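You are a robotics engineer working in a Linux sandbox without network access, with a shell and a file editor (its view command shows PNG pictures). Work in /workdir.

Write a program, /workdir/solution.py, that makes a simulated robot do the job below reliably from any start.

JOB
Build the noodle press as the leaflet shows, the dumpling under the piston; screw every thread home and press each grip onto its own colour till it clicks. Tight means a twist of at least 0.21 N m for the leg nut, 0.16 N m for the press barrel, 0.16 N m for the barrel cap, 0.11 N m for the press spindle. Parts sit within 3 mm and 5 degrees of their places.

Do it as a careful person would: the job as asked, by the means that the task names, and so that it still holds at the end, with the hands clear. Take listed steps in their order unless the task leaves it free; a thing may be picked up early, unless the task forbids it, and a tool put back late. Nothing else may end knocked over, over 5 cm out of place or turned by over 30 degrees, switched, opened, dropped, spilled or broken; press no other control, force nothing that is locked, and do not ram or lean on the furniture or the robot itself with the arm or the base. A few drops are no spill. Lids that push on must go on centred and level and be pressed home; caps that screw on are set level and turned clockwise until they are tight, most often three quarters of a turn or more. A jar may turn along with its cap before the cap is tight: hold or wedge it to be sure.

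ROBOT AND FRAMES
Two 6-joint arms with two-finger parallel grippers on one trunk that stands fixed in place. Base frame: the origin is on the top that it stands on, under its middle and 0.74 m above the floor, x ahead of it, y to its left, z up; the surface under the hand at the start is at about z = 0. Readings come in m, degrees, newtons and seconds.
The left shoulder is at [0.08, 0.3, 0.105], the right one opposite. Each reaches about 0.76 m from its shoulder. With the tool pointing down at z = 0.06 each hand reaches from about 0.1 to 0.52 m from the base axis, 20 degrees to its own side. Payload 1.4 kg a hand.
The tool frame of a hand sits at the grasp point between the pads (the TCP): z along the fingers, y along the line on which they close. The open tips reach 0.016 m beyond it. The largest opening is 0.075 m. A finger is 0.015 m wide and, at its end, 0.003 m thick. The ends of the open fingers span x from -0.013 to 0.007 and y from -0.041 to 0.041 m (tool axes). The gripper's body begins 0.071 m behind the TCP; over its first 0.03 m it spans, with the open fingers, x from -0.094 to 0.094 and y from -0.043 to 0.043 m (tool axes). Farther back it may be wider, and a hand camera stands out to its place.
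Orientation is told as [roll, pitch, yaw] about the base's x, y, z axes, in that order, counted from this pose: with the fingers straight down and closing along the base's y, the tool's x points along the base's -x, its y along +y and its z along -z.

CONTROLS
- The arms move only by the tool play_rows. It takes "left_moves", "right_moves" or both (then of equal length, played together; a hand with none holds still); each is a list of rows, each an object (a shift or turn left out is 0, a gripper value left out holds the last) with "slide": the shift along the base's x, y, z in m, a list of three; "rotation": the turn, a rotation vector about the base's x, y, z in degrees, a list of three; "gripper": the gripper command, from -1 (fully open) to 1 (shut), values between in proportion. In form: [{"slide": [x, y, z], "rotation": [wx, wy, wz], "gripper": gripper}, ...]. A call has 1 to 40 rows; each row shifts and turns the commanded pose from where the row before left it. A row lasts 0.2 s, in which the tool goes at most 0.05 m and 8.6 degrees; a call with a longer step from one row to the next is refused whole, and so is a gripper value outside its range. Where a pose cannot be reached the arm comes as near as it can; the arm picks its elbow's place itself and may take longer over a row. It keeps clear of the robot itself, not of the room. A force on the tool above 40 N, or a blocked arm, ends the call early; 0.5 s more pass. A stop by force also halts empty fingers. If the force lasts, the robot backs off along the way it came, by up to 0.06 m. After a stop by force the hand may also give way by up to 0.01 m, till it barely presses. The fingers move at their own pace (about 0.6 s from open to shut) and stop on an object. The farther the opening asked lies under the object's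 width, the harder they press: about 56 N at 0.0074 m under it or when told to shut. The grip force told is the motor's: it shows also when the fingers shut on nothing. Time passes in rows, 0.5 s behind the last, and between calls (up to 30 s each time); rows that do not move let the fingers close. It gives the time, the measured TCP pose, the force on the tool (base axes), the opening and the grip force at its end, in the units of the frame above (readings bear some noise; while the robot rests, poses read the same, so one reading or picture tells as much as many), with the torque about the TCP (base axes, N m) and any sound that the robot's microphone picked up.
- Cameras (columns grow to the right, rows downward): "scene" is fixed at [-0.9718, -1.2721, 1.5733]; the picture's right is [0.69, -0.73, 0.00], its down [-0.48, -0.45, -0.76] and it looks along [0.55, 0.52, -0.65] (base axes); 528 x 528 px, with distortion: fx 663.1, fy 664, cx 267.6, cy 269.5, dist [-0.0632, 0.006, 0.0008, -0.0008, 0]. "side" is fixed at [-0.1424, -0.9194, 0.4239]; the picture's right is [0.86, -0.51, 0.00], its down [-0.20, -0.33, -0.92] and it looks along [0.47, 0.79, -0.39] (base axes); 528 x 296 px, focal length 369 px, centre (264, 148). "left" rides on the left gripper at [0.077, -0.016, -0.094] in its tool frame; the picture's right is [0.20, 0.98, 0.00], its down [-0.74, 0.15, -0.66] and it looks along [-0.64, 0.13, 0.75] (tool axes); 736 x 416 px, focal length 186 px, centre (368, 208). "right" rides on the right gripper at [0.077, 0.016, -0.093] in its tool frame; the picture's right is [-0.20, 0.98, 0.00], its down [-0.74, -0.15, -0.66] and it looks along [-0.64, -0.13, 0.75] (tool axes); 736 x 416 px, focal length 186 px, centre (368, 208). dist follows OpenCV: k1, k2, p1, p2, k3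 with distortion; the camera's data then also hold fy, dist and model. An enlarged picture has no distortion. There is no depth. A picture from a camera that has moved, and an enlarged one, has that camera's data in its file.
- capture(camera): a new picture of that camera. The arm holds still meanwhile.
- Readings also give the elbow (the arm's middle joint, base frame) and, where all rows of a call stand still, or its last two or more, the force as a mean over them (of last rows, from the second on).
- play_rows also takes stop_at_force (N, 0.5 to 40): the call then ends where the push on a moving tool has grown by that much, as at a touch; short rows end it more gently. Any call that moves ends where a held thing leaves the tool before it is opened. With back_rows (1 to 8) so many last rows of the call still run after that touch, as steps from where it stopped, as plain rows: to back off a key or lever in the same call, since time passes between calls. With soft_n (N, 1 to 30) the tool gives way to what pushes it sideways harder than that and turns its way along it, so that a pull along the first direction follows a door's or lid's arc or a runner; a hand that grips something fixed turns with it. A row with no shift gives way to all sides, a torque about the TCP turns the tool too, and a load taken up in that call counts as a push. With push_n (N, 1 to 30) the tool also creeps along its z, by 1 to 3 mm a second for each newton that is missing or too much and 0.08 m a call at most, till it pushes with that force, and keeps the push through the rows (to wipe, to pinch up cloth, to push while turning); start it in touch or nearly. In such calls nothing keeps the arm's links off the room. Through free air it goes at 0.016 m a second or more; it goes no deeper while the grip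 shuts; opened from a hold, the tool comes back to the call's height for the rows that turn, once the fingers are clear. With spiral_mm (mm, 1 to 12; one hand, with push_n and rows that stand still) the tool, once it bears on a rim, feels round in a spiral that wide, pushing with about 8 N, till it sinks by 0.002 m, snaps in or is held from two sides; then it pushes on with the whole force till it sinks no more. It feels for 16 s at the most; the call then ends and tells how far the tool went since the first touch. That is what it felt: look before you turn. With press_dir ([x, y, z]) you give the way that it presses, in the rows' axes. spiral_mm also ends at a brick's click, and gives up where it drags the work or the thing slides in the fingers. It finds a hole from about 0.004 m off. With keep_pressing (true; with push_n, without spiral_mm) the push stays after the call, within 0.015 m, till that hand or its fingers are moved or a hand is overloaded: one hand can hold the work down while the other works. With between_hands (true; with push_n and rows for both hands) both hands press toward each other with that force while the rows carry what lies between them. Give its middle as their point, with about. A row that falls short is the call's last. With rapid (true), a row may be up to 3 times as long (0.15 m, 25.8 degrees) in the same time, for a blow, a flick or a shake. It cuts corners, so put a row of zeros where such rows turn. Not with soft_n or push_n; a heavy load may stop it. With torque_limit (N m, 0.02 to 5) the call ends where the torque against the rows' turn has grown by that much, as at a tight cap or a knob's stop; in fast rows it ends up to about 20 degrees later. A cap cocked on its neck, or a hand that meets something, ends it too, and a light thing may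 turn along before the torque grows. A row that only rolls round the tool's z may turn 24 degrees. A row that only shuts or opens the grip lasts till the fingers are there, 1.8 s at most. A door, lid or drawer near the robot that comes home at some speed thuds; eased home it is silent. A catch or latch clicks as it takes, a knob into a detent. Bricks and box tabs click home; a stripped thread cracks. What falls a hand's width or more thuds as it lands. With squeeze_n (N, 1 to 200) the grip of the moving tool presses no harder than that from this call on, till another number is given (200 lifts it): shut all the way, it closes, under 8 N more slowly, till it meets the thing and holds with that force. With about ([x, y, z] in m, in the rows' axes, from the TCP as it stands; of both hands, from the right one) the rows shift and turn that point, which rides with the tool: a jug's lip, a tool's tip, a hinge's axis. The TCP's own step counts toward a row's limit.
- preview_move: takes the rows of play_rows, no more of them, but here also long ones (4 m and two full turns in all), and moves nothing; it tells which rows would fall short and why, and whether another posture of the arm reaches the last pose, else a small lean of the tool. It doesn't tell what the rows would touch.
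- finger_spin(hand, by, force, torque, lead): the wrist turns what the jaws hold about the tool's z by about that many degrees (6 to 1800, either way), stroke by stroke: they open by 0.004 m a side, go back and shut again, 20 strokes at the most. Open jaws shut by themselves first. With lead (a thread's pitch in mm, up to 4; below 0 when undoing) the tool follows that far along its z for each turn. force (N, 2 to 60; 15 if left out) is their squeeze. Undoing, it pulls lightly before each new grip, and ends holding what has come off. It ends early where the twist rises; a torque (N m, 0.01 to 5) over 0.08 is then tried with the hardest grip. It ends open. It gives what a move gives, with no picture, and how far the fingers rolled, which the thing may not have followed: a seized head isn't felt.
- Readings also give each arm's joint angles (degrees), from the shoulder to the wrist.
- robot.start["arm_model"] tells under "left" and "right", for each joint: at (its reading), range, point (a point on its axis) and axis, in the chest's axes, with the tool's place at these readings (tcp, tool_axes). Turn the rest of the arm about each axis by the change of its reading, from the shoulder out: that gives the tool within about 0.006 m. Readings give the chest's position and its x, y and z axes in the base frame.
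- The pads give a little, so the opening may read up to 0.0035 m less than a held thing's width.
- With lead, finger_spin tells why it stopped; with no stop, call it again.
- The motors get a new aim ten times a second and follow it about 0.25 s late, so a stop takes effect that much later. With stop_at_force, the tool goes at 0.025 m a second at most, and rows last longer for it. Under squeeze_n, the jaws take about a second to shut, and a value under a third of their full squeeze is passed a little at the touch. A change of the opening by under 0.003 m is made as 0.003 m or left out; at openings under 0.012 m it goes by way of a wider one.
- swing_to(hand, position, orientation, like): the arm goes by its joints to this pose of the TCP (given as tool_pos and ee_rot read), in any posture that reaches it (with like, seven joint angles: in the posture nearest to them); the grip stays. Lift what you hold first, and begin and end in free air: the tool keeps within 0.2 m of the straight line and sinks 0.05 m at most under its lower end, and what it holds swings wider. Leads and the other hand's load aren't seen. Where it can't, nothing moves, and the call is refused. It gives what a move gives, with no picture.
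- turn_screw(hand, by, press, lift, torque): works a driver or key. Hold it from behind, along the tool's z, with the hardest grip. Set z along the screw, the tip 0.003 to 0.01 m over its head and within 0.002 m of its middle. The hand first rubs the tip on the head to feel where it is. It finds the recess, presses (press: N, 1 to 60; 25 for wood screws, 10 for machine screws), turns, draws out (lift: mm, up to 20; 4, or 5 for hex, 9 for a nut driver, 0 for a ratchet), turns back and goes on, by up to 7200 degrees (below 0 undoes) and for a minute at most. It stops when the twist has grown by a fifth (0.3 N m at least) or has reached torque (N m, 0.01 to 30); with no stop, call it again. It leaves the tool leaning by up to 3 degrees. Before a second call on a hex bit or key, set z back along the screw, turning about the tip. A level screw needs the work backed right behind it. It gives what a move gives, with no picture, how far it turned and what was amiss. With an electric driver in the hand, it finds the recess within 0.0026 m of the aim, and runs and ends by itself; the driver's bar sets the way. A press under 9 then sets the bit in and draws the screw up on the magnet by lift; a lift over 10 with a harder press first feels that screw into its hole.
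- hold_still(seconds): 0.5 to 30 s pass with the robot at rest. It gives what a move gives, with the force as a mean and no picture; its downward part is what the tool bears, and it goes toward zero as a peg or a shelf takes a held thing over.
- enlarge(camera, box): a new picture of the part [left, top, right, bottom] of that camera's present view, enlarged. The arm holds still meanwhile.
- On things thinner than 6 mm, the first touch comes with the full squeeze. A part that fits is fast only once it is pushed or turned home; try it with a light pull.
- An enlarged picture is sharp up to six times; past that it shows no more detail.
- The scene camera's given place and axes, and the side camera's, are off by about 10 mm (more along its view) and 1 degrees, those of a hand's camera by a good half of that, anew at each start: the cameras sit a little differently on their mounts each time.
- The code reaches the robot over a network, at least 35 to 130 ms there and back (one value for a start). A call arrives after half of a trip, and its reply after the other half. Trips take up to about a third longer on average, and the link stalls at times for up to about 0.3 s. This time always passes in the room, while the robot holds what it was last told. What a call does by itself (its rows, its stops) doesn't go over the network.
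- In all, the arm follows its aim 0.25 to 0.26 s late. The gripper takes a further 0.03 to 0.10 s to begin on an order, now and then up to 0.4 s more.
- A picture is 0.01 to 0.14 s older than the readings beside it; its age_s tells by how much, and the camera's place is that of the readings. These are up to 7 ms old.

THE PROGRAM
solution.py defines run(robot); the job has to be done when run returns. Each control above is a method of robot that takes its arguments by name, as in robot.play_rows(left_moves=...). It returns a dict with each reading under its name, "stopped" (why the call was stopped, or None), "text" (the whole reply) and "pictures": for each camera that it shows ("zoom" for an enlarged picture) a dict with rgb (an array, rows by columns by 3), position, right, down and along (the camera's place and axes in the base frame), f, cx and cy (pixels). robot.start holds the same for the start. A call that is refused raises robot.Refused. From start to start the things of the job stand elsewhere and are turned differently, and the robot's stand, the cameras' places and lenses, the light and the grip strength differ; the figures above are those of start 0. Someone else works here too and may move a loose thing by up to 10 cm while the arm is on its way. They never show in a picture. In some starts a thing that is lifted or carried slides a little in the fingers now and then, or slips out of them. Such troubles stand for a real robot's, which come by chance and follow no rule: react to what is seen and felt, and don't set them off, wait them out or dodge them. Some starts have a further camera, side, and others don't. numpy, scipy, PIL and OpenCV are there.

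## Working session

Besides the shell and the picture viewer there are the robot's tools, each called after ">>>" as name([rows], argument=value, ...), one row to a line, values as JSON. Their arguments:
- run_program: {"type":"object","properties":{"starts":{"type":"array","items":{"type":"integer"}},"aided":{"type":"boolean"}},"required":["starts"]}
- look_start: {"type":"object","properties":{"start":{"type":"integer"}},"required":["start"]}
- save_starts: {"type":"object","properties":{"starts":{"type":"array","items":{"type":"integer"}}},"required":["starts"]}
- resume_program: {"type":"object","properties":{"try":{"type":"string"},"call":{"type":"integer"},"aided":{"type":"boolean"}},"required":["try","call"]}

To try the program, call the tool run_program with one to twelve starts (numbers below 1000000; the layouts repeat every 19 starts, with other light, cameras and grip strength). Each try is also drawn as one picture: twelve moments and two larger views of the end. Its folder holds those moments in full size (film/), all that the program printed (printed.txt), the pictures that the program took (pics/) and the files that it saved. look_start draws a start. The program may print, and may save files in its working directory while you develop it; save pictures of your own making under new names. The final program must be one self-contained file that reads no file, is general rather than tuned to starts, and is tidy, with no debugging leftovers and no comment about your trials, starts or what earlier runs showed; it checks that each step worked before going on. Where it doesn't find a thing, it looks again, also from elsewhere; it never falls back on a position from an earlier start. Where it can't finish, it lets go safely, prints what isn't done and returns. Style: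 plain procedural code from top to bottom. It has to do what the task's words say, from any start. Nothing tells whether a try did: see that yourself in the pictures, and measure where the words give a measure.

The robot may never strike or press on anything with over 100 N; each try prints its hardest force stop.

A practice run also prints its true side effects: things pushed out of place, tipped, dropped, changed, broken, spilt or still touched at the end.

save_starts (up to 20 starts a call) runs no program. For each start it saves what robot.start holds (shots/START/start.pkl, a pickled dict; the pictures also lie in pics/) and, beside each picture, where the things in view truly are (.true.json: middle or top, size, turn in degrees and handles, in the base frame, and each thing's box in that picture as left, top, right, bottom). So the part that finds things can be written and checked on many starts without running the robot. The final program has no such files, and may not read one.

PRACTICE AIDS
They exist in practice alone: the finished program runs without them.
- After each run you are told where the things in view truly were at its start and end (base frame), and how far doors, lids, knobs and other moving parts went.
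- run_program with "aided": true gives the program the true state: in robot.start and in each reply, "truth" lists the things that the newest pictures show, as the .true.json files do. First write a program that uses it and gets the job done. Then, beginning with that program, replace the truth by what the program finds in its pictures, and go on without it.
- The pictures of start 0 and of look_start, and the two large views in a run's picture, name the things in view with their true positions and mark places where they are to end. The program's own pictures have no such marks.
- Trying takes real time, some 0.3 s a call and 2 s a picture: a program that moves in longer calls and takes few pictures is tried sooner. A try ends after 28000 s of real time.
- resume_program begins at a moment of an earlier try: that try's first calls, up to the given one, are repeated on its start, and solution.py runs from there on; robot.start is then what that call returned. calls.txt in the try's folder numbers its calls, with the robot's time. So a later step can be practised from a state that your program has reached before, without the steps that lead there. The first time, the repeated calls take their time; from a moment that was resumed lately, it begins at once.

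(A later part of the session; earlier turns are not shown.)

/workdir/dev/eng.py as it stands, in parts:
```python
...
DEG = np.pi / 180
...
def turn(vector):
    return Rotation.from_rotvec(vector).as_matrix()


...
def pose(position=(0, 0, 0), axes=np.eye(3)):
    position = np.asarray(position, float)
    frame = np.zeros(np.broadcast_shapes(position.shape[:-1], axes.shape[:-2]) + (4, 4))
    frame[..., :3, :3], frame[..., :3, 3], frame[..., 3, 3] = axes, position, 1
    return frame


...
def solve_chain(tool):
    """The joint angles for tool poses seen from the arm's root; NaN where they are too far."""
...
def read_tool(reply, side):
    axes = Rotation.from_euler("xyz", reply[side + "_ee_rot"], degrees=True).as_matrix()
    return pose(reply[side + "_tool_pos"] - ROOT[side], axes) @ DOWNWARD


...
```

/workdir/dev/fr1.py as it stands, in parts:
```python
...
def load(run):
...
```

```bash
cd /workdir; cat dev/tr.sh; cat dev/lg.py; cat dev/tt.py; cat dev/harness.py; cat dev/full.py; cat dev/traced.py
```

```text
#!/bin/bash
# compact trace: tr.sh RUN [width]
grep -v "wind\|height\|^==\|entered\|stopped in row.*torque\| fit \|lowered" /workdir/runs/$1*/trace.txt | cut -c1-${2:-150}
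echo fits: $(awk '/ take /{if(n)printf "%s:%d ",nm,n; n=0; nm=$4$5} / fit /{n++} END{printf "%s:%d\n",nm,n}' /workdir/runs/$1*/trace.txt)
grep "^==" /workdir/runs/$1*/trace.txt | tail -1
import pickle,numpy as np,sys,glob
run,a,b=sys.argv[1],int(sys.argv[2]),int(sys.argv[3])
L=pickle.load(open(glob.glob(f'/workdir/runs/{run}*/log.pkl')[0],'rb')); last={}
for n,c,k,d in L:
    side='left' if 'left_moves' in k else 'right'
    if c=='play_rows' and a<=n<=b:
        rows=k[side+'_moves']; p=np.array(d[side+'_tool_pos'])*1000
        print(n,side[0],len(rows),'cmd',np.round(np.sum([r.get('slide',[0,0,0]) for r in rows],axis=0)*1000,1),'rot',np.round(np.sum([r.get('rotation',[0,0,0]) for r in rows],axis=0),1),'got',np.round(p-last.get(side,p),1),'F',d[side+'_wrist_force'],'gap',d[side+'_finger_gap'],d['stopped'] or '',{x:y for x,y in k.items() if 'moves' not in x and y},np.round(d[side+'_joint angles']).astype(int) if len(sys.argv)>4 else '')
    elif a<=n<=b: print(n,c)
    for s in('left','right'):
        if s+'_tool_pos' in d: last[s]=np.array(d[s+'_tool_pos'])*1000
import pickle,numpy as np,sys,glob
run,a,b=sys.argv[1],int(sys.argv[2]),int(sys.argv[3]); words=sys.argv[4:]
L=pickle.load(open(glob.glob(f'/workdir/runs/{run}*/log.pkl')[0],'rb'))
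for n,c,k,d in L:
    if a<=n<=b and d.get('truth'):
        print(n,c[:4],' | '.join('%s %s y%.0f t%s z%s'%(w,t['centre'][:2],t['yaw'],t['tilt'],t['foot_top_z'][0]) for w in words for t in d['truth'] if w in t['name']))
import sys, time, pickle, traceback, os
from dbg import *
import eng
H={'n':0,'log':[],'truth':{},'t0':time.time(),'verbose':False,'last':None}
_order=eng.order
def order(control,**kw):
    t=time.time()
    H['n']+=1
    try: r=_order(control,**kw)
    except Trouble as e: print('   [%d] TROUBLE in order: %s'%(H['n'],e)); raise
    H['wait']=H.get('wait',0)+time.time()-t
    if r.get('truth'): H['truth']=r['truth']
    d={k:v for k,v in r.items() if k not in('pictures',)}
    d['pictures']={c:{a:b for a,b in p.items() if a!='rgb'} for c,p in r.get('pictures',{}).items()}
    H['log'].append((H['n'],control,kw,d))
    if 'left_tool_pos' in r: H['last']=r
    extra=[l for l in r.get('text','').split('\n') if l and not l.startswith(('left_','right_','chest','t:','left joints','right joints','truth','stops so far','hardest press'))] if control not in('capture','enlarge','preview_move') else []
    if extra: print('   [%d] %s'%(H['n'],' | '.join(extra)[:200]))
    return r
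eng.order=order
def state(): return dict(belief=belief,parts=list(parts),arms=arms,rig={k:v for k,v in rig.items() if k!='robot'},n=H['n'])
def checkpoint(label):
    pickle.dump(state(),open('ck_%d.pkl'%H['n'],'wb'))
    print('== [%d] %s  sim %.0f real %.0f (waiting %.0f)'%(H['n'],label,H['last']['t'] if H['last'] else 0,time.time()-H['t0'],H.get('wait',0)))
def restore(run,n,robot=None):
    import glob
    s=pickle.load(open(glob.glob(f'/workdir/runs/{run}*/ck_{n}.pkl')[0],'rb'))
    belief.update(s['belief']); parts.clear(); parts.update({k:SHAPES[kind_of(k)] for k in s['parts']})
    for k in SIDES: arms[k].clear(); arms[k].update(s['arms'][k])
    rig.update(s['rig']); rig['robot']=robot; H['n']=s['n']
    rig.setdefault('last seen',{}); rig.setdefault('last rest',{}); rig.setdefault('base astray',False); rig.setdefault('unrest',0); rig.setdefault('done',[]); rig.setdefault('mat',np.zeros((0,3)))
    if robot is not None and 'told' not in arms['left']: note_reading(robot.start); [start_afresh(s) for s in SIDES]
    if robot is not None: note_reading(robot.start); H['last']=robot.start; H['truth']=robot.start.get('truth',[])
    if 'mount 1' not in parts:
        add_part("pole", pose(-ROOT["left"]), FIXED, "left root")
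        for number, side in enumerate(SIDES, 1): add_part(f"mount {number}", raised(-ROOT[side][2]), FIXED, side + " root")
def dump(): pickle.dump(H['log'],open('log.pkl','wb'))
def gauge(tr):
    """world <- truth transform from matched parts"""
    A=[];B=[]
    for n in('base','dish','plate','barrel','cap','spindle','die','piston'):
        if n in parts and n in tr: A.append(tr[n][:2,3]); B.append(where(n)[:2,3])
    A=np.array(A);B=np.array(B)
    k=length(A-B-(A-B)[0])<.04; A=A[k];B=B[k]
    a=A-A.mean(0);b=B-B.mean(0); ang=np.arctan2((a[:,0]*b[:,1]-a[:,1]*b[:,0]).sum(),(a*b).sum()+1e-9)
    return pose([*B.mean(0),0])@spin(2,ang)@pose([*-A.mean(0),0])
def compare(truth):
    tr=truth_poses(truth); G=gauge(tr); print('  gauge',mmdeg(twist_of(G))[[0,1,5]],end=' '); errs=[]
    for n,T in tr.items():
        c=[m for m in parts if kind_of(m)==kind_of(n)]; T=G@T
        if not c: continue
        ax=SHAPES[kind_of(n)]['middle']*[0,0,1]; mid=apply(T,ax); m=min(c,key=lambda m:length(apply(where(m),ax)-mid)); d=(apply(where(m),ax)-mid)/MM
        if length(d)>4: print('OFF',n,d.round(0),end='; ')
        else: errs.append(length(d))
    print('median %.1f'%np.median(errs),'missing:',[n for n in LOOSE_PARTS+('leaflet','spindle') if n not in parts])
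def guard(work):
    def run(robot):
        try: work(robot)
        except Exception: traceback.print_exc(file=sys.stdout)
        finally: checkpoint('end'); dump()
    return run
def save(pic,name,**kw): cv2.imwrite(name+'.png',overlay(pic,**kw)[:,:,::-1])
PICS=[]
_track_all=eng.track_all
def track_all(picture,first=()):
    r=_track_all(picture,first)
    if H.get('show'):
        open('matches.txt','a').write('[%d] '%H['n']+' '.join('%s %.2f'%(k,v) for k,v in r.items() if v is not None)+'\n')
        st=state(); st['belief']=belief|{'cover':belief['cover'].astype(np.float32)}
        pickle.dump((st,{'rgb':cv2.imencode('.jpg',picture['rgb'],[cv2.IMWRITE_JPEG_QUALITY,97])[1],'f':picture['f'],'cx':picture['centre'][0]+.5,'cy':picture['centre'][1]+.5},picture['side']),open('s%04d.pkl'%H['n'],'wb'))
    return r
eng.track_all=track_all
def tell(label,side,name=None,frame=None):
    r=H['last']
    print('[%d] t%.0f %s'%(H['n'],r['t'],label),'F',np.round(r.get(side+'_mean force',r[side+'_wrist_force']),1),'T',np.round(r[side+'_ft_torque'],2),'gap %.1f/%.0fN'%(r[side+'_finger_gap']/MM,r[side+'_finger_force']),'' if name is None else mmdeg(miss_of(name,frame)).round(1))
def truth_of(word):
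    return [(t['centre'],t['yaw'],t['tilt'],t['foot_top_z']) for t in H['truth'] if word in t['name']]

def snapshot(path):
    s,shot,side=pickle.load(open(path,'rb'))
    if shot['rgb'].ndim<3: shot['rgb']=cv2.imdecode(shot['rgb'],1); s['belief']['cover']=s['belief']['cover'].astype(float)+1e-11*np.eye(len(s['belief']['cover']))
    belief.update(s['belief']); parts.clear(); parts.update({k:SHAPES[kind_of(k)] for k in s['parts']})
    for k in SIDES: arms[k].clear(); arms[k].update(s['arms'][k])
    rig.update(s['rig']); return prepare(side,shot)
import sys; sys.path.insert(0,'/workdir/dev')
from traced import *
import contextlib
def run(robot):
    eng.ATTEMPTS=6
    with open('trace.txt','w',buffering=1) as f, contextlib.redirect_stdout(f):
        guard(whole)(robot)
    L=open('trace.txt').read().split('\n')
    keep=[l[:130] for l in L if l and not l.startswith((' ','==','[')) or 'FAILED' in l or 'SLID' in l]
    print('\n'.join(keep[-25:]))
from harness import *
import builtins
def near_truth(name):
    if name not in parts: return []
    return [(t[0][:2],t[1],t[2],t[3][0]) for t in truth_of(kind_of(name).split()[0] if 'grip' in name else kind_of(name)) if length(t[0]-middle_of(name))<.035][:1]
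def wrap(fn,before=None,after=None):
    f=getattr(eng,fn)
    def g(*a,**k):
        x=before(*a,**k) if before else None
        r=f(*a,**k)
        if after: after(r,x,*a,**k)
        return r
    setattr(eng,fn,g)
def now(): return '[%d t%.0f]'%(H['n'],H['last']['t'])
def F(side): r=H['last']; return 'F%s T%.2f g%.1f'%(np.round(r[side+'_wrist_force']).astype(int),r[side+'_ft_torque'][2],r[side+'_finger_gap']/MM)
def rel(name,holder,seat): return mmdeg(miss_of(name,where(holder)@seat)).round(1)[:5] if name in parts else None
wrap('take',lambda name,plan: print(now(),'take',name,plan['side'],'cost %.2f placing %.2f tilt %.0f'%(plan['cost'],plan['placing'],lean(plan['grasp']@DOWNWARD)/DEG),where(name)[:3,3].round(3)))
wrap('set_down',lambda side,name,frames: print(now(),'set down',name))
wrap('look_at_fit',lambda side,name,holder,seat: rel(name,holder,seat),lambda r,x,side,name,holder,seat: print('  ',now(),'fit',x,rel(name,holder,seat),F(side),near_truth(name)))
wrap('enter',None,lambda r,x,side,name,holder,seat: print('  ',now(),'entered' if r else 'NOT ENTERED',rel(name,holder,seat),F(side)))
wrap('wind',None,lambda r,x,side,name,angle,pace,*a,**o: print('  ',now(),'wind %.0f/%.0f tilt %.0f z%.1f'%(r[0]/DEG,angle/DEG,lean(where(side)@DOWNWARD)/DEG,where(name)[2,3]/MM),F(side),near_truth(name)))
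wrap('height_in_thread',None,lambda r,x,side,name,holder,seat: print('  ',now(),'height %.1f'%(r/MM)))
wrap('find',lambda name,*a: print(now(),'find',name),lambda r,x,name,*a: print(now(),'found',name,where(name)[:3,3].round(3),'lean %.0f'%(lean(where(name))/DEG),near_truth(name)))
def _done(r,x,name,holder,height):
    print(now(),'DONE' if r else 'FAILED',name,near_truth(name)); checkpoint(name)
wrap('install',None,_done)
def do(*names):
    for step in STEPS:
        if step[0] in names: assert eng.install(*step)
wrap('lower',None,lambda r,x,side,name,frame: print('  ',now(),'lowered',mmdeg(miss_of(name,frame)).round(1)[:5],F(side),near_truth(name)))
def _stock(r,x):
    compare(H['truth']) if H['truth'] else None; checkpoint('stock')
wrap('take_stock',None,_stock)
_fl=eng.fit_loosely
def _loose(name,picture,dev,*a):
    r=_fl(name,picture,dev,*a)
    if r and abs(dev[0]-.0025)<1e-6: print('  ',now(),'way round',name,'%.2f'%r['match'])
    return r
eng.fit_loosely=_loose
_tk=eng.track
def _track(name,picture):
    v=belief['value'][name]; r=_tk(name,picture)
    if belief['parent'][name] in SIDES:
        d=twist_of(inverse(v)@belief['value'][name])
        if length(d[3:5])>5*DEG or length(d[:3])>4*MM: print('  ',now(),'SLID',name,'%.2f'%r,mmdeg(d).round(1))
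    return r
eng.track=_track
def whole(robot):
    H['last']=robot.start; H['truth']=robot.start.get('truth',[]); H['show']=1
    eng.run(robot)

wrap('look_from_elsewhere',None,lambda r,x,side,name: print('  ',now(),'looked from elsewhere',name,'%.2f'%r,near_truth(name)))

_lr=eng.likely_rests
def _likely(name,picture,spots):
    g=_lr(name,picture,spots)
    st=state(); st['belief']=belief|{'cover':belief['cover'].astype(np.float32)}; st['comb']=(name,spots,H['truth'])
    pickle.dump((st,{'rgb':cv2.imencode('.jpg',picture['rgb'],[cv2.IMWRITE_JPEG_QUALITY,97])[1],'f':picture['f'],'cx':picture['centre'][0]+.5,'cy':picture['centre'][1]+.5},picture['side']),open('c%04d.pkl'%H['n'],'wb'))
    if g[0][0]>.45: print('  ',now(),'comb',['%.2f'%a for a,b in g],g[0][1][:3,3].round(3))
    return g
eng.likely_rests=_likely
def all_truth(name): return [(t[0][:2],t[2],t[3][0]) for t in truth_of(kind_of(name).split()[0] if 'grip' in name else kind_of(name))]
wrap('comb',lambda name,*a: print('  ',now(),'combing; truth',all_truth(name)))
def stress(names,seed=0,sigma=.05):
    rng=np.random.default_rng(seed); left=set(names); _hover=eng.hover
    def hover(side,name,goals,rise,sweep=0.):
        if name in left and rise!=.02:
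            left.discard(name); way=reachable_goals(side,name,goals,rise,sweep)[0]
            for _ in range(20):
                if travel(side,joints_for(side,pose([*rng.normal(size=2)*sigma,rise+rng.uniform(.0,.03)])@tool_for(name,goals[way]))): break
            print(now(),'DROP',name,'at',where(name)[:3,3].round(3),'base',where('base')[:2,3].round(3))
            lose(name); set_gap(side,arms[side]['gap']+.01); raise Trouble('dropped')
        return _hover(side,name,goals,rise,sweep)
    eng.hover=hover

def yaws(): return [t['yaw'] for w in ('press spindle','barrel cap','press barrel','press base') for t in H['truth'] if t['name']==w]
wrap('tighten',lambda side,name,*a: print('  ',now(),'tighten',name,yaws()),lambda r,x,side,name,*a: print('  ',now(),'tightened',r,'twist %.2f'%twist_on(side,name),F(side),yaws()))
wrap('plan_pinch',None,lambda r,x,name: print('  ',now(),'pinch',name,r[0],yaws(),near_truth(name)))
wrap('wind',None,lambda r,x,side,name,angle,*a,**o: print('  ',now(),'nip %.1f twist %.2f'%(r[0]/DEG,twist_on(side,name)),F(side),yaws()) if name=='spindle' and abs(angle)<4*DEG else 0)

def _print(*a,**k):
    e=sys.exc_info()[1]
    if e is not None and not isinstance(e,Trouble): traceback.print_exc(file=sys.stdout)
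    builtins.print(*a,**k)
eng.print=_print

def stress2(names,seed=0,low=.15,high=.9):
    rng=np.random.default_rng(seed); left=H['left']=set(names); _hover=eng.hover
    def hover(side,name,goals,rise,sweep=0.):
        if name in left and rise!=.02:
            left.discard(name); way=reachable_goals(side,name,goals,rise,sweep)[0]
            corners=next(ways_to(side,joints_for(side,raised(rise)@tool_for(name,goals[way]))))
            path=np.vstack([joint_line(a,b)[1:] for a,b in zip(corners,corners[1:])]); u=rng.uniform(low,high)
            path=path[:max(3,int(u*len(path)))]; rows=rows_through(tell_motors(side,path),.75)
            gap=arms[side]['gap']; rows[-1].update(grip_row(gap+.012)); rows+=[{'slide':[0,0,0]}]*2
            frame=where(name); attach(name,None); lr=rig['last rest'].get(name)
            for k in range(0,len(rows),40): eng.order('play_rows',**{side+'_moves':rows[k:k+40]})
            believe(name,where(side)@inverse(true_chain(side,corners[0])[6])@frame,FIXED); start_afresh(side)
            print(now(),'DROP',name,'u %.2f at'%u,where(name)[:3,3].round(3),'base',where('base')[:2,3].round(3))
            lose(name); rig['last rest'][name]=lr; set_gap(side,0); raise Trouble('dropped')
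        return _hover(side,name,goals,rise,sweep)
    eng.hover=hover
def skip_screwing(*kinds):
    f=eng.screw_home
    eng.screw_home=lambda side,name,holder,seat: eng.withdraw(side) if kind_of(name) in kinds else f(side,name,holder,seat)
wrap('plan_rescue',None,lambda r,x,name: print(now(),'RESCUE',name,r['side'],'%.1f'%r['cost']) or r.update(placing=0))
def go_on():
    f=eng.install
    eng.install=lambda name,holder,h: f(name,holder,h) or kind_of(name) in ('nut','die','dumpling','piston','dish')
def traced_run(robot):
    import contextlib
    with open('trace.txt','w',buffering=1) as f, contextlib.redirect_stdout(f):
        guard(whole)(robot)
    L=open('trace.txt').read().split('\n')
    keep=[l[:130] for l in L if l and not l.startswith((' ','==','[')) and 'dropped' not in l or 'FAILED' in l]
    print('\n'.join(keep[-25:]))
def _hf(side):
    z=[where(side)[2,3]]; f=eng.slide_to
    def s(*a,**k):
        r=f(*a,**k); z.append(where(side)[2,3]); return r
    eng.slide_to=s
    try: r=_holds(side)
    finally: eng.slide_to=f
    print('  ',now(),'pull',r,(np.diff(z)/MM).round(1),F(side),truth_of('press base')); return r
_holds=eng.holds_fast if hasattr(eng,'holds_fast') else None; eng.holds_fast=_hf
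```

```bash
cd /workdir; awk '/take nut 3/,/DONE nut 3/' runs/095_start13/trace.txt | cut -c1-220; python dev/lg.py 095_start13 488 541 j | cut -c1-260
```

```text
[471 t611] take nut 3 left cost 5.01 placing 1.44 tilt 45 [ 0.46  -0.223  0.   ]
   [489 t646] fit [-0.2  1.6 28.9  0.2  0.4] [ 1.3  0.4 28.6 -0.9 -2.2] F[ 3 -1  1] T0.05 g26.8 [([0.48, 0.165], -59.0, 1, 0.122)]
   [496 t657] lowered [ 0.3 -0.8 -0.1 -0.3 -0.4] F[0 0 2] T0.01 g26.8 [([0.479, 0.164], -59.0, 0, 0.101)]
   [496 t657] entered [ 0.3 -0.8  6.9 -0.3 -0.4] F[0 0 2] T0.01 g26.8
   [499 t658] height 7.3
nut 3: the fingers did not close on it
[506 t672] find nut 3
   [515 t692] looked from elsewhere nut 3 0.80 [([0.478, 0.165], -122.0, 1, 0.101)]
[515 t692] found nut 3 [0.477 0.16  0.102] lean 2 [([0.478, 0.165], -122.0, 1, 0.101)]
   [518 t700] looked from elsewhere nut 3 0.60 [([0.478, 0.165], -122.0, 1, 0.101)]
   [518 t700] height 6.2
nut 3: the fingers did not close on it
[529 t722] find nut 3
   [535 t730] looked from elsewhere nut 3 0.62 [([0.48, 0.165], 94.0, 0, 0.101)]
[535 t730] found nut 3 [0.478 0.159 0.101] lean 1 [([0.48, 0.165], 94.0, 0, 0.101)]
   [536 t730] height 5.9
nut 3: the hand could not get round it
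   [541 t740] looked from elsewhere nut 3 0.67 [([0.48, 0.165], 94.0, 0, 0.101)]
   [542 t740] height 6.0
   [547 t750] wind 155/155 tilt 30 z101.0 F[-5  0  0] T0.08 g25.5 [([0.479, 0.166], -68.0, 1, 0.1)]
   [550 t759] wind 159/160 tilt 37 z100.4 F[-5  0  0] T0.06 g25.5 [([0.479, 0.165], 151.0, 1, 0.1)]
   [551 t759] height 5.0
   [556 t770] wind 159/160 tilt 27 z99.2 F[-4  0  0] T0.05 g25.5 [([0.479, 0.165], 16.0, 1, 0.099)]
   [558 t777] wind 154/155 tilt 22 z98.6 F[-3  1  0] T0.11 g26.8 [([0.48, 0.165], -132.0, 1, 0.099)]
   [559 t777] height 3.5
   [561 t785] wind 154/155 tilt 15 z97.7 F[-3  1  2] T0.04 g26.8 [([0.48, 0.164], 74.0, 0, 0.098)]
   [563 t792] wind 155/155 tilt 15 z97.2 F[-4  0  0] T0.05 g25.2 [([0.479, 0.165], -72.0, 1, 0.097)]
   [564 t792] height 2.9
   [566 t800] wind 160/160 tilt 23 z97.1 F[-4  1  0] T0.01 g27.3 [([0.479, 0.165], 128.0, 1, 0.097)]
   [568 t807] wind 160/160 tilt 22 z96.5 F[-4  2  1] T0.05 g25.5 [([0.479, 0.164], -32.0, 1, 0.096)]
   [569 t807] height 2.1
   [571 t815] wind 159/160 tilt 22 z96.2 F[-3  1  0] T0.04 g27.3 [([0.479, 0.165], 172.0, 1, 0.096)]
   [573 t823] wind 160/160 tilt 15 z95.7 F[ 1 -1  5] T0.03 g25.5 [([0.48, 0.164], 16.0, 0, 0.095)]
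   [574 t823] height 1.0
   [577 t832] wind 160/160 tilt 15 z95.1 F[-5  2  0] T0.07 g27.3 [([0.479, 0.164], -143.0, 1, 0.095)]
   [579 t840] wind 160/160 tilt 15 z94.6 F[-6  0  0] T0.06 g25.2 [([0.479, 0.165], 60.0, 1, 0.094)]
   [580 t840] height -0.4
   [582] stopped in row 8 (left hand): the torque grew by the amount asked; the commanded pose is now the measured one
   [582 t848] wind 106/165 tilt 24 z93.9 F[ 3 -1  4] T-0.15 g27.3 [([0.479, 0.164], -39.0, 0, 0.094)]
   [584 t850] height -0.7
   [585 t852] tighten nut 3 [-19.0, -89.0, 149.0, 2.0]
   [587 t855] wind 3/3 tilt 23 z93.9 F[ 2 -2  5] T0.11 g26.0 [([0.479, 0.164], -41.0, 0, 0.094)]
   [588 t856] wind 3/3 tilt 23 z93.9 F[ 4 -4  6] T0.18 g26.0 [([0.479, 0.164], -44.0, 0, 0.094)]
   [589 t858] wind 3/3 tilt 23 z93.9 F[-5  1  0] T0.08 g26.0 [([0.479, 0.164], -47.0, 0, 0.094)]
   [590 t859] wind 3/3 tilt 23 z93.9 F[-3  0  0] T0.13 g26.0 [([0.479, 0.164], -50.0, 0, 0.094)]
   [591 t860] wind 3/3 tilt 23 z93.9 F[ 3 -3  6] T0.16 g26.0 [([0.479, 0.164], -54.0, 0, 0.094)]
   [592 t862] wind 3/3 tilt 23 z93.9 F[ 2 -4  7] T0.21 g26.0 [([0.479, 0.164], -57.0, 0, 0.094)]
   [593 t863] wind 2/3 tilt 23 z93.9 F[ 3 -3  6] T0.30 g26.0 [([0.479, 0.164], -59.0, 0, 0.094)]
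   [594 t865] wind 3/3 tilt 23 z93.9 F[ 3 -3  5] T0.26 g26.0 [([0.479, 0.164], -62.0, 0, 0.094)]
   [595 t866] wind 3/3 tilt 23 z93.9 F[ 3 -3  4] T0.32 g26.0 [([0.479, 0.164], -65.0, 0, 0.094)]
   [596 t868] wind 3/3 tilt 23 z93.8 F[ 2 -4  5] T0.42 g26.0 [([0.479, 0.164], -68.0, 0, 0.094)]
   [597 t869] wind 3/3 tilt 23 z93.8 F[ 3 -4  5] T0.48 g26.0 [([0.479, 0.164], -70.0, 0, 0.094)]
   [598 t870] wind 3/3 tilt 23 z93.8 F[ 3 -5  6] T0.53 g26.0 [([0.479, 0.164], -73.0, 0, 0.094)]
   [598 t870] tightened True twist 0.54 F[ 3 -5  6] T0.53 g26.0 [-19.0, -89.0, 149.0, 2.0]
[600 t873] DONE nut 3 [([0.479, 0.164], -73.0, 0, 0.094)]
488 l 4 cmd [  8.   -2.2 -44.9] rot [-2.7 -3.9 -1.5] got [  3.2   0.1 -47.3] F [3.2, -1.3, 1.0] gap 0.0268  {} [ 20   4   0 106  22  98   5]
489 enlarge
490 l 6 cmd [-1.4  4.6 -9.3] rot [-12.2   6.5   0. ] got [ 2.9  5.  -5. ] F [-3.1, 0.2, -2.7] gap 0.0268  {} [ 14   5   0 106  22  84  10]
491 l 2 cmd [ 2.  -0.7 -4.9] rot [ 0.6 -1.  -1.1] got [-2.8 -1.  -8.1] F [-2.5, 0.6, -0.7] gap 0.0268  {} [ 14   5   0 107  22  83   9]
492 l 2 cmd [ 1.1  1.4 -2.8] rot [ 0.2 -0.1  0.9] got [ 1.2 -0.8 -1.3] F [0.7, 0.3, 0.8] gap 0.0268  {} [ 14   6   0 108  21  84   9]
493 l 5 cmd [-2.  -8.3  1.6] rot [-0.5  0.1  0.2] got [-0.5 -5.3  1. ] F [-0.1, 1.1, 0.3] gap 0.0268  {} [ 15   6   0 108  20  84  10]
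494 l 8 cmd [-0.5  0.9 -4.9] rot [11.8 -2.8 -0.7] got [-1.3 -0.8 -3.6] F [-0.9, -0.3, 1.1] gap 0.0268  {} [ 20   6   0 107  21  96   5]
495 l 4 cmd [ 0.1 -0.3 -3.6] rot [-0.2 -0.4  0.3] got [ 0.3  0.1 -4.6] F [-0.6, -0.5, 0.3] gap 0.0268  {} [ 20   6   0 108  20  96   5]
496 l 3 cmd [ 0.3  0.1 -0.8] rot [ 0.1 -0.2 -0.1] got [ 0.2  0.2 -0.2] F [-0.1, 0.0, 2.2] gap 0.0268  {} [ 20   6   0 108  20  96   5]
497 l 1 cmd [0 0 0] rot [0 0 0] got [ 0.3  0.7 -1.9] F [1.1, 0.3, -0.3] gap 0.0377  {} [ 20   6   0 109  19  96   5]
498 enlarge
499 enlarge
500 l 7 cmd [ 3.1 -1.8  1.8] rot [-11.4  17.4  73.6] got [32.8 -8.1 11.8] F [1.3, 2.8, -0.1] gap 0.0403  {'rapid': True, 'squeeze_n': 200} [ 22  37   0  54  77 117  83]
501 l 4 cmd [-22.6   1.9  -6.5] rot [ 0.2  5.7 -1.7] got [-2.1  0.3 -0.8] F [6.6, 1.9, 7.3] gap 0.04  {} [ 22  36   0  56  76 117  84]
502 l 2 cmd [ 0.7 -0.2 -1.8] rot [-0.1  0.5 -0.2] got [ 0.1  0.6 -0.6] F [10.4, 0.7, 14.8] gap 0.0398  {} [ 22  37   0  55  77 117  83]
503 l 2 cmd [-3.1  0.7 -3.1] rot [ 0.1  1.  -0.2] got [-0.2  0.1 -1. ] F [5.9, 0.2, 14.4] gap 0.04  {} [ 22  37   0  55  76 117  83]
504 l 12 cmd [-24.6  -1.    1.8] rot [   6.4   -4.1 -154.8] got [-73.5   5.5 -15.1] F [-4.1, 1.2, -1.7] gap 0.0  {'rapid': True, 'squeeze_n': np.float64(20.0), 'torque_limit': 0.13} [ 18  24   0  76  73  70 -76]
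505 l 1 cmd [0 0 0] rot [0 0 0] got [-0.5 -0.1  0.3] F [0.2, 0.2, -0.3] gap 0.012  {} [ 18  24   0  76  73  70 -76]
506 l 6 cmd [-21.7  17.3  27.3] rot [ 2.8 -6.  -1.7] got [-22.3  14.4  25.9] F [-0.6, -0.4, -1.0] gap 0.012  {} [ 19  14   0  84  72  74 -78]
507 l 6 cmd [33.9 49.2 15. ] rot [-12.5 -14.4  12.4] got [32.8 52.1 14.6] F [3.2, 0.1, 0.8] gap 0.012  {} [  7   3   0  99  50  67 -75]
508 l 5 cmd [-18.5 -27.6  -8.4] rot [-6.5 14.2  2. ] got [-14.8 -26.6  -6.1] F [-3.2, 0.5, -1.9] gap 0.012  {} [  8  10   0  90  61  61 -68]
509 l 6 cmd [-10.1  25.7  12.9] rot [ -0.1 -10.  -23.7] got [-12.7  24.8  11.2] F [-2.9, -1.5, -1.9] gap 0.012  {} [   2    8    0   90   72   54 -102]
510 l 4 cmd [ -5.5 -20.5  -8. ] rot [-5.5 -7.3  3.2] got [ -7.6 -18.6  -9.8] F [2.8, 0.5, 0.6] gap 0.012  {} [  3  -1   0 106  55  50 -96]
511 l 6 cmd [-55.4  68.3  54.2] rot [ 2.8  4.7 22.6] got [-50.4  63.4  56. ] F [1.3, 0.4, 0.4] gap 0.012  {} [ -5 -15   0 104  65  57 -80]
512 l 5 cmd [-14.3  -8.9 -26.8] rot [ 12.3 -14.9 -15.4] got [-20.8  -8.1 -27.6] F [0.8, 0.8, 1.6] gap 0.012  {} [  0 -28   0 122  55  62 -97]
513 l 22 cmd [-190.   237.8   43.4] rot [-23.1  20.6 157.7] got [-185.5  240.6   44.5] F [-0.7, -1.6, -2.1] gap 0.012  {} [-64 -18   0  97  77  91  -4]
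514 r 16 cmd [239.  490.2 -40.7] rot [ 29.  -20.2  82.4] got [237.6 488.6 -43.5] F [-3.9, -1.8, -2.3] gap 0.0749  {} [28 18  0 79 44 60 27]
515 enlarge
516 r 16 cmd [-241.7 -483.7   37.6] rot [-30.8  19.3 -80.6] got [-235.1 -483.    42.5] F [0.4, -1.5, 0.9] gap 0.0749  {} [-56 -16   0  90  84  92   4]
517 l 15 cmd [ 345.  -291.   -92.7] rot [ -17.4  -15.3 -104. ] got [ 340.3 -290.7  -91.9] F [-1.7, -0.2, 0.0] gap 0.012  {} [  3  27   0  73  60  59 -31]
518 enlarge
519 l 1 cmd [0 0 0] rot [0 0 0] got [ 0.6  0.2 -1.1] F [-4.2, -0.2, -2.3] gap 0.0411  {'squeeze_n': 200} [  3  27   0  73  60  59 -31]
520 l 1 cmd [0 0 0] rot [0 0 0] got [0.1 0.  0.1] F [-4.3, -0.4, -1.0] gap 0.0411  {} [  3  27   0  73  60  59 -31]
521 l 7 cmd [-32.9 -19.4  63.2] rot [ 7.7  5.3 39.3] got [-29.4 -21.8  61.2] F [0.5, -0.2, -1.1] gap 0.0411  {} [12 17  0 71 63 84 12]
522 l 11 cmd [ 15.6 -46.7 -22. ] rot [ 10.4 -16.9  65.9] got [ 13.6 -48.2 -18.6] F [-2.4, 2.2, -2.5] gap 0.0411  {} [ 31  25   0  68  72 132  91]
523 l 8 cmd [  2.4  13.6 -51.1] rot [-1.7 16.8 -0.6] got [  9.7  15.5 -40.5] F [-2.5, -4.0, 16.7] gap 0.0408  {} [ 26  36   0  57  81 124  86]
524 l 2 cmd [-3.8  2.4 -7.9] rot [-0.3  1.3  1.3] got [-1.4  1.8 -3.1] F [0.4, -4.5, 25.5] gap 0.0408  {} [ 26  36   0  57  81 124  86]
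525 l 2 cmd [-1.7  1.  -1.9] rot [ 0.4  1.  -0.9] got [ 0.3  1.1 -0.2] F [-1.0, -4.8, 26.5] gap 0.0408  {} [ 26  36   0  57  81 124  86]
526 l 2 cmd [-0.4 -0.5 -1.9] rot [-0.3 -0.1  1. ] got [ 0.3  0.  -0.4] F [-2.8, -4.9, 24.7] gap 0.0408  {} [ 26  36   0  57  81 124  86]
527 l 12 cmd [-3.7  5.6  1.4] rot [   9.3    2.5 -160.7] got [-1.7 -1.4 -2.7] F [-1.4, 2.8, 19.3] gap 0.0  {'rapid': True, 'squeeze_n': np.float64(20.0), 'torque_limit': 0.13} [ 12  31   0  65  74  60 -85]
528 l 1 cmd [0 0 0] rot [0 0 0] got [ 4.2 -3.1  0.6] F [1.1, 2.0, 18.8] gap 0.0117  {} [ 12  31   0  65  73  59 -86]
529 l 6 cmd [10.3 14.5 36. ] rot [-3.3 -7.6 -0.4] got [-7.6 23.1 19.9] F [-2.6, 0.2, -2.3] gap 0.012  {} [ 10  27   0  68  74  59 -88]
530 l 4 cmd [14.8 13.5  4.4] rot [-10.7 -10.2   0.7] got [13.6 17.9  1.6] F [5.1, 0.3, 1.0] gap 0.012  {} [  4  19   0  82  58  50 -91]
531 l 4 cmd [-38.5   2.1 -10. ] rot [ 2.5  4.4 12.6] got [-38.8  -2.4  -7.7] F [4.2, -0.2, 1.6] gap 0.012  {} [  7   8   0  97  48  56 -75]
532 l 4 cmd [-26.6  17.5  30.7] rot [-1.2 -9.8  3.9] got [-26.8  16.4  29.4] F [2.5, -0.7, 1.8] gap 0.012  {} [  6  -7   0 110  39  58 -73]
533 l 6 cmd [-81.1  21.2  24.2] rot [ 0.1 14.4 18.6] got [-78.   22.1  26.1] F [-0.6, 1.0, -1.9] gap 0.012  {} [  8 -17   0 108  57  69 -53]
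534 l 6 cmd [116.2 -23.9 -26.2] rot [  1.8 -27.2 -11.7] got [113.  -20.1 -29.1] F [-0.1, 0.1, 1.8] gap 0.012  {} [  8  -9   0 121  14  66 -65]
535 enlarge
536 enlarge
537 l 1 cmd [0 0 0] rot [0 0 0] got [ 0.7 -0.6  0.3] F [-0.9, 0.0, 1.9] gap 0.0411  {'squeeze_n': 200} [  8  -9   0 122  14  66 -65]
538 l 1 cmd [0 0 0] rot [0 0 0] got [ 0.   0.  -0.1] F [-0.1, -0.3, 0.6] gap 0.0411  {} [  8  -9   0 122  14  66 -65]
539 l 20 cmd [ -6.3 -76.8 -17.1] rot [-17.7  38.9 130.2] got [ -4.9 -79.5 -13.2] F [-3.6, 3.3, -2.0] gap 0.0411  {} [ 30  30   0  61  81 122  88]
540 l 5 cmd [ 9.6 -8.9 64.6] rot [-15.7 -14.1   7.3] got [ 7.1 -5.8 61. ] F [3.7, -2.5, 1.5] gap 0.0411  {} [ 28  19   0  65  74 119  97]
541 enlarge
```

```bash
cd /workdir; cat > /tmp/a.py <<'E'
import pickle,numpy as np,sys,glob
np.set_printoptions(precision=1,suppress=True,linewidth=200)
L=pickle.load(open('/workdir/runs/095_start13/log.pkl','rb'))
for n,c,k,d in L:
    if n in (497,500,501,504,539,540):
        print(n,c,{a:b for a,b in k.items() if 'moves' not in a})
        for r in k['left_moves']: print('   ',np.array(r.get('slide',[0,0,0]))*1000,np.array(r.get('rotation',[0,0,0])),r.get('gripper'))
        print(d['text'][:700])
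E
python /tmp/a.py | cut -c1-200 | grep -v "^right\|^chest\|^truth"
```

```text
497 play_rows {}
    [0 0 0] [0 0 0] -0.01333333333333342
t: 657.6
left_tool_pos: [0.476, 0.1626, 0.1217]
left_ee_rot: [1.2, -46.6, -13.0]
left_wrist_force: [1.1, 0.3, -0.3]
left_mean force: [0.87, -0.28, 1.03]
left_ft_torque: [0.04, 0.07, 0.01]
left_finger_gap: 0.0377
left_finger_force: 0.0
left_joint angles: [20.2, 5.9, 0.0, 109.0, 18.8, 96.4, 5.0]
left_elbow: [0.104, 0.284, 0.3681]
left joints allow a turn about th
500 play_rows {'rapid': True, 'squeeze_n': 200}
    [0 0 0] [0 0 0] -0.09333333333333349
    [-1.8  1.4 -1.2] [0.2 2.8 9.2] None
    [ 1.3 -1.6  1.7] [-1.1  4.9 18.6] None
    [ 2.  -0.3  1. ] [-2.8  4.5 18.5] None
    [ 1.  -1.7  0.1] [-5.   3.9 18.1] None
    [0.6 0.3 0.3] [-2.6  1.3  9.2] None
    [0 0 0] [0 0 0] None
t: 660.6
left_tool_pos: [0.5088, 0.1545, 0.1335]
left_ee_rot: [-9.9, -27.5, 66.0]
left_wrist_force: [1.3, 2.8, -0.1]
left_ft_torque: [-0.05, -0.04, -0.14]
left_finger_gap: 0.0403
left_finger_force: 0.0
left_joint angles: [22.3, 37.3, 0.0, 53.5, 77.3, 116.7, 83.1]
left_elbow: [0.2261, 0.232, 0.3152]
left joints allow a turn about the tool's z of: [20.0, -30.0]

501 play_rows {'rapid': False}
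    [-5.7  0.5 -1.6] [ 0.1  1.4 -0.4] None
    [-11.3   0.9  -3.3] [ 0.1  2.8 -0.8] None
    [-5.7  0.5 -1.6] [ 0.1  1.4 -0.4] None
    [0 0 0] [0 0 0] None
t: 662.0
left_tool_pos: [0.5067, 0.1548, 0.1327]
left_ee_rot: [-10.4, -27.6, 66.7]
left_wrist_force: [6.6, 1.9, 7.3]
left_ft_torque: [0.07, 0.01, -0.1]
left_finger_gap: 0.04
left_finger_force: 0.0
left_joint angles: [22.4, 36.0, 0.0, 56.0, 75.9, 116.9, 83.6]
left_elbow: [0.222, 0.2328, 0.3191]
left joints allow a turn about the tool's z of: [10.0, -30.0]
ches
504 play_rows {'rapid': True, 'squeeze_n': np.float64(20.0), 'torque_limit': 0.13}
    [0 0 0] [0 0 0] 1.0
    [28.1 -8.3  8.2] [-1.2 -7.6 -4.4] None
    [-3.8 -6.4  0.3] [  1.    0.2 -17.7] None
    [-5.7 -5.2 -0. ] [  1.    0.2 -17.7] None
    [-7.  -3.2 -0.4] [  1.    0.2 -17.7] None
    [-10.9   0.1  -1.8] [  1.1   1.  -17.6] None
    [-7.6  1.4 -1.7] [  0.8   0.6 -17.7] None
    [-6.9  3.8 -0.9] [  0.8   0.3 -17.7] None
    [-5.5  5.7 -0.9] [  0.8   0.4 -17.7] None
    [-3.8  7.1 -0.8] [  0.7   0.4 -17.7] None
    [-1.4  3.9 -0.3] [ 0.3  0.3 -8.9] None
    [0 0 0] [0 0 0] None
t: 668.9
left_tool_pos: [0.4331, 0.161, 0.116]
left_ee_rot: [2.0, -20.8, -95.6]
left_wrist_force: [-4.1, 1.2, -1.7]
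left_ft_torque: [0.02, -0.03, 0.02]
left_finger_gap: 0.0
left_finger_force: 29.6
left_joint angles: [18.1, 24.1, 0.0, 76.4, 72.7, 70.2, -75.9]
left_elbow: [0.1811, 0.2598, 0.3461]
left joints allow a turn about the tool's z of: [40.0, -200.0]
ches
539 play_rows {'rapid': False}
    [ -4.4   2.2 -15.2] [-0.9  3.1  2.5] None
    [-0.5 -2.1 -4.4] [-2.9  5.5  5.4] None
    [-1.1 -2.7 -3.6] [-2.7  5.2  5.7] None
    [-1.6 -3.3 -2.9] [-2.5  5.   6. ] None
    [-2.  -3.8 -2.2] [-2.3  4.7  6.4] None
    [-2.1 -4.4 -1.5] [-2.1  4.4  6.6] None
    [-2.1 -4.8 -0.9] [-1.9  4.   6.9] None
    [-2.  -5.2 -0.4] [-1.6  3.6  7.2] None
    [-1.7 -5.6  0.1] [-1.4  3.2  7.5] None
    [-1.3 -5.8  0.5] [-1.1  2.7  7.7] None
    [-0.8 -6.   0.8] [-0.8  2.2  7.9] None
    [-0.2 -5.9  1. ] [-0.5  1.6  8.1] None
    [ 0.4 -5.8  1.2] [-0.2  1.   8.2] None
    [ 1.  -5.5  1.3] [0.1 0.3 8.2] None
    [ 1.7 -5.1  1.5] [ 0.3 -0.4  8.2] None
    [ 2.3 -4.5  1.7] [ 0.6 -1.1  8.1] None
    [ 2.9 -3.9  2. ] [ 0.8 -1.9  8. ] None
    [ 3.4 -3.2  2.5] [ 1.  -2.7  7.7] None
    [ 1.9 -1.4  1.5] [ 0.5 -1.6  3.7] None
    [0 0 0] [0 0 0] None
t: 738.0
left_tool_pos: [0.4591, 0.1331, 0.1558]
left_ee_rot: [-8.2, -32.4, 62.8]
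left_wrist_force: [-3.6, 3.3, -2.0]
left_ft_torque: [-0.04, 0.0, -0.05]
left_finger_gap: 0.0411
left_finger_force: 0.1
left_joint angles: [29.6, 29.9, 0.0, 60.7, 81.2, 122.4, 87.6]
left_elbow: [0.1919, 0.225, 0.3339]
left joints allow a turn about the tool's z of: [40.0, -20.0]
540 play_rows {'rapid': False}
    [ 3.8 -4.   7.4] [-2.8 -2.3  0.9] None
    [ 3.2 -2.5 21.9] [-5.  -4.8  2.7] None
    [ 2.1 -1.8 23.2] [-5.2 -4.7  2.5] None
    [ 0.6 -0.6 12.1] [-2.6 -2.3  1.2] None
    [0 0 0] [0 0 0] None
t: 739.9
left_tool_pos: [0.4662, 0.1273, 0.2168]
left_ee_rot: [-27.6, -23.5, 80.0]
left_wrist_force: [3.7, -2.5, 1.5]
left_ft_torque: [0.08, 0.03, -0.03]
left_finger_gap: 0.0411
left_finger_force: 0.1
left_joint angles: [28.5, 19.2, 0.0, 65.2, 73.7, 118.9, 96.9]
left_elbow: [0.154, 0.2489, 0.354]
left joints allow a turn about the tool's z of: [220.0, -20.0]
che
```

```bash
cd /workdir/dev; cat > /tmp/a.py <<'E'
import sys; sys.path.insert(0,'/workdir/dev')
from eng import *
import pickle
np.set_printoptions(precision=1,suppress=True,linewidth=200)
L=pickle.load(open('/workdir/runs/095_start13/log.pkl','rb'))
T=None
for n,c,k,d in L:
    if n==497: T=read_tool(d,'left')
    elif T is not None and n<542 and 'left_moves' in k and c=='play_rows':
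        js=[]
        for r in k['left_moves']:
            T=pose(T[:3,3]+r.get('slide',[0,0,0]),turn(np.array(r.get('rotation',[0,0,0]))*DEG)@T[:3,:3]); js.append(solve_chain(T)/DEG)
        R=read_tool(d,'left')
        if n in(500,):print(np.array(js))
        print(n,'cmd',solve_chain(T)/DEG,'got',solve_chain(R)/DEG,(R-T)[:3,3]*1000,d['left_wrist_force'],d['left_ft_torque'],d['t'])
E
python /tmp/a.py
```

```text
[[-20.2   6.   18.9 -71.1   6.4   5. ]
 [-22.    8.3  14.7 -65.1  13.5  13.5]
 [-24.2  15.6   2.  -49.3  23.7  33. ]
 [-24.3  24.6 -13.2 -31.   27.9  53.7]
 [-23.   33.3 -28.3 -14.   26.1  73.7]
 [-22.   37.  -34.8  -6.9  24.2  83.1]
 [-22.   37.  -34.8  -6.9  24.2  83.1]]
500 cmd [-22.   37.  -34.8  -6.9  24.2  83.1] got [-22.3  37.2 -36.3 -12.9  26.7  83. ] [29.7 -6.3 10. ] [1.3, 2.8, -0.1] [-0.05, -0.04, -0.14] 660.6
501 cmd [-22.2  36.5 -32.9  -3.6  22.2  81.5] got [-22.4  36.  -34.2 -14.   26.9  83.7] [50.2 -7.9 15.7] [6.6, 1.9, 7.3] [0.07, 0.01, -0.1] 662.0
502 cmd [-22.1  37.1 -33.4  -3.4  21.9  81.2] got [-22.3  36.8 -35.4 -13.1  26.9  83.2] [49.7 -7.  16.9] [10.4, 0.7, 14.8] [0.14, 0.23, -0.07] 663.1
503 cmd [-22.   37.2 -32.9  -3.2  21.7  80.9] got [-22.3  36.6 -34.7 -13.6  26.8  83. ] [52.6 -7.7 19. ] [5.9, 0.2, 14.4] [0.17, 0.18, -0.03] 664.1
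504 cmd [-18.2  23.5 -12.3 -17.6 -19.7 -76.5] got [-18.1  24.1 -13.6 -17.2 -19.8 -75.9] [ 3.7 -1.1  2.1] [-4.1, 1.2, -1.7] [0.02, -0.03, 0.02] 668.9
505 cmd [-18.2  23.5 -12.3 -17.6 -19.7 -76.5] got [-18.2  24.1 -13.7 -17.  -19.8 -76.3] [ 3.2 -1.2  2.4] [0.2, 0.2, -0.3] [0.04, -0.01, 0.01] 670.3
506 cmd [-18.8  13.2  -4.5 -19.3 -15.3 -78.4] got [-18.7  14.5  -6.5 -18.2 -16.5 -78.3] [ 2.6 -4.1  1. ] [-0.6, -0.4, -1.0] [-0.03, -0.03, 0.01] 672.1
507 cmd [ -6.7   2.   10.2 -40.7 -23.  -74.3] got [ -6.9   3.    8.7 -39.5 -23.  -74.8] [ 1.5 -1.3  0.7] [3.2, 0.1, 0.8] [0.07, 0.03, 0.01] 674.2
508 cmd [ -8.2   9.3   1.3 -28.9 -29.3 -67.3] got [ -8.2  10.   -0.2 -28.6 -29.2 -68. ] [ 5.2 -0.3  3. ] [-3.2, 0.5, -1.9] [0.08, -0.05, -0.01] 675.9
509 cmd [  -1.3    7.5    1.3  -18.5  -36.7 -102.5] got [  -1.7    8.1    0.2  -18.2  -36.3 -101.9] [ 2.6 -1.2  1.3] [-2.9, -1.5, -1.9] [0.06, -0.02, 0.05] 677.7
510 cmd [ -3.2  -2.2  17.2 -37.4 -40.4 -94.4] got [ -3.1  -1.   15.6 -35.2 -40.2 -95.6] [ 0.5  0.7 -0.4] [2.8, 0.5, 0.6] [0.07, 0.02, 0.01] 679.4
511 cmd [  5.  -16.   14.8 -24.9 -31.7 -79.7] got [  4.7 -15.   14.1 -25.4 -33.  -80.2] [ 5.5 -4.2  1.3] [1.3, 0.4, 0.4] [-0.03, -0.04, -0.04] 681.2
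512 cmd [  0.7 -28.8  32.6 -36.8 -27.3 -97.4] got [  0.4 -27.8  31.4 -35.3 -28.  -96.8] [-1.  -3.4  0.5] [0.8, 0.8, 1.6] [-0.04, 0.05, 0.0] 682.8
513 cmd [ 64.5 -17.8   6.9 -12.    2.   -3.6] got [ 64.1 -18.4   7.1 -12.6   1.2  -3.9] [ 3.5 -0.6  1.7] [-0.7, -1.6, -2.1] [0.01, 0.0, -0.01] 687.9
517 cmd [ -2.7  27.  -17.1 -30.4 -31.4 -31.5] got [ -2.7  26.8 -17.4 -30.  -31.3 -30.9] [-1.1 -0.4  2.7] [-1.7, -0.2, 0.0] [0.04, 0.05, 0.01] 700.1
519 cmd [ -2.7  27.  -17.1 -30.4 -31.4 -31.5] got [ -2.7  27.  -17.4 -30.1 -31.4 -31.1] [-0.5 -0.2  1.6] [-4.2, -0.2, -2.3] [0.03, 0.05, 0.09] 701.5
520 cmd [ -2.7  27.  -17.1 -30.4 -31.4 -31.5] got [ -2.7  27.  -17.5 -30.  -31.4 -31.1] [-0.4 -0.2  1.7] [-4.3, -0.4, -1.0] [0.04, 0.03, 0.03] 702.3
521 cmd [-11.6  16.7 -18.4 -26.3  -5.1  12.2] got [-11.7  17.1 -18.7 -26.9  -5.8  11.7] [ 3.  -2.6 -0.3] [0.5, -0.2, -1.1] [-0.01, -0.07, -0.02] 704.6
522 cmd [-30.7  24.9 -21.8 -17.3  42.4  91.6] got [-31.   24.8 -22.2 -17.8  42.3  90.6] [ 1.  -4.   3.1] [-2.4, 2.2, -2.5] [-0.05, 0.03, -0.03] 707.4
523 cmd [-25.2  36.4 -32.1  -8.   32.2  85.9] got [-25.8  35.7 -33.3  -9.1  34.4  85.9] [ 8.3 -2.1 13.7] [-2.5, -4.0, 16.7] [0.19, 0.31, 0.08] 709.6
524 cmd [-24.9  36.7 -30.9  -7.8  31.4  87.1] got [-25.6  35.6 -32.5  -9.2  34.2  86.3] [10.7 -2.7 18.6] [0.4, -4.5, 25.5] [0.16, 0.48, 0.02] 710.6
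525 cmd [-24.8  36.9 -30.8  -7.6  31.3  85.9] got [-25.5  35.6 -32.5  -9.2  34.2  85.9] [12.7 -2.6 20.3] [-1.0, -4.8, 26.5] [0.2, 0.48, 0.1] 711.7
526 cmd [-24.8  37.1 -30.7  -7.5  31.1  87. ] got [-25.5  36.  -33.   -8.8  34.2  86. ] [13.4 -2.1 21.8] [-2.8, -4.9, 24.7] [0.21, 0.45, 0.04] 712.7
527 cmd [-12.7  31.1 -21.9 -14.7 -27.8 -85.2] got [-12.5  31.2 -25.2 -15.9 -30.2 -85.1] [15.3 -9.2 17.7] [-1.4, 2.8, 19.3] [-0.04, 0.0, 0.07] 718.9
528 cmd [-12.7  31.1 -21.9 -14.7 -27.8 -85.2] got [-12.5  30.9 -24.6 -17.5 -30.9 -85.9] [ 19.5 -12.3  18.3] [1.1, 2.0, 18.8] [0.0, 0.14, -0.01] 719.9
529 cmd [ -9.6  25.8 -20.8 -16.8 -30.1 -88.8] got [ -9.7  26.5 -22.3 -16.1 -31.  -88.5] [ 1.6 -3.7  2.2] [-2.6, 0.2, -2.3] [-0.03, -0.01, 0.03] 721.7
530 cmd [ -3.8  17.9  -5.7 -34.1 -40.6 -91.2] got [ -3.8  19.2  -7.8 -31.9 -40.3 -91.1] [ 0.4  0.7 -0.6] [5.1, 0.3, 1.0] [0.05, 0.05, 0.02] 723.4
531 cmd [ -7.1   7.5   8.3 -43.  -32.  -74.4] got [ -7.    8.3   7.1 -41.7 -33.5 -75.2] [ 0.1 -3.7  1.7] [4.2, -0.2, 1.6] [0.01, 0.02, -0.05] 724.9
532 cmd [ -5.3  -7.5  21.2 -51.9 -30.9 -72.2] got [ -5.6  -6.6  20.  -50.7 -32.1 -72.7] [-0.1 -4.8  0.4] [2.5, -0.7, 1.8] [0.0, 0.03, 0.01] 726.3
533 cmd [ -7.5 -17.5  18.1 -32.9 -20.2 -52.4] got [ -7.7 -16.9  17.4 -33.1 -21.2 -53. ] [ 3.  -3.9  2.3] [-0.6, 1.0, -1.9] [-0.04, -0.04, -0.04] 728.5
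534 cmd [ -7.9  -9.4  32.1 -76.8 -23.8 -65.5] got [ -8.   -9.1  31.4 -75.8 -23.6 -64.9] [-0.2 -0.1 -0.6] [-0.1, 0.1, 1.8] [0.0, 0.06, 0.05] 730.3
537 cmd [ -7.9  -9.4  32.1 -76.8 -23.8 -65.5] got [ -7.9  -9.   31.5 -76.2 -24.  -65.2] [ 0.5 -0.7 -0.3] [-0.9, 0.0, 1.9] [0.03, 0.07, 0.06] 732.4
538 cmd [ -7.9  -9.4  32.1 -76.8 -23.8 -65.5] got [ -7.9  -9.   31.5 -76.1 -24.  -65.3] [ 0.5 -0.7 -0.4] [-0.1, -0.3, 0.6] [0.0, 0.06, 0.05] 733.2
539 cmd [-29.4  30.1 -29.   -8.1  32.5  88.4] got [-29.6  30.  -29.5  -8.7  32.4  87.6] [ 1.9 -3.3  3.5] [-3.6, 3.3, -2.0] [-0.04, 0.0, -0.05] 738.0
540 cmd [-27.8  18.4 -23.7 -17.5  27.3  96.8] got [-28.5  19.1 -24.8 -16.3  28.8  96.9] [-0.6 -0.2 -0.2] [3.7, -2.5, 1.5] [0.08, 0.03, -0.03] 739.9
```

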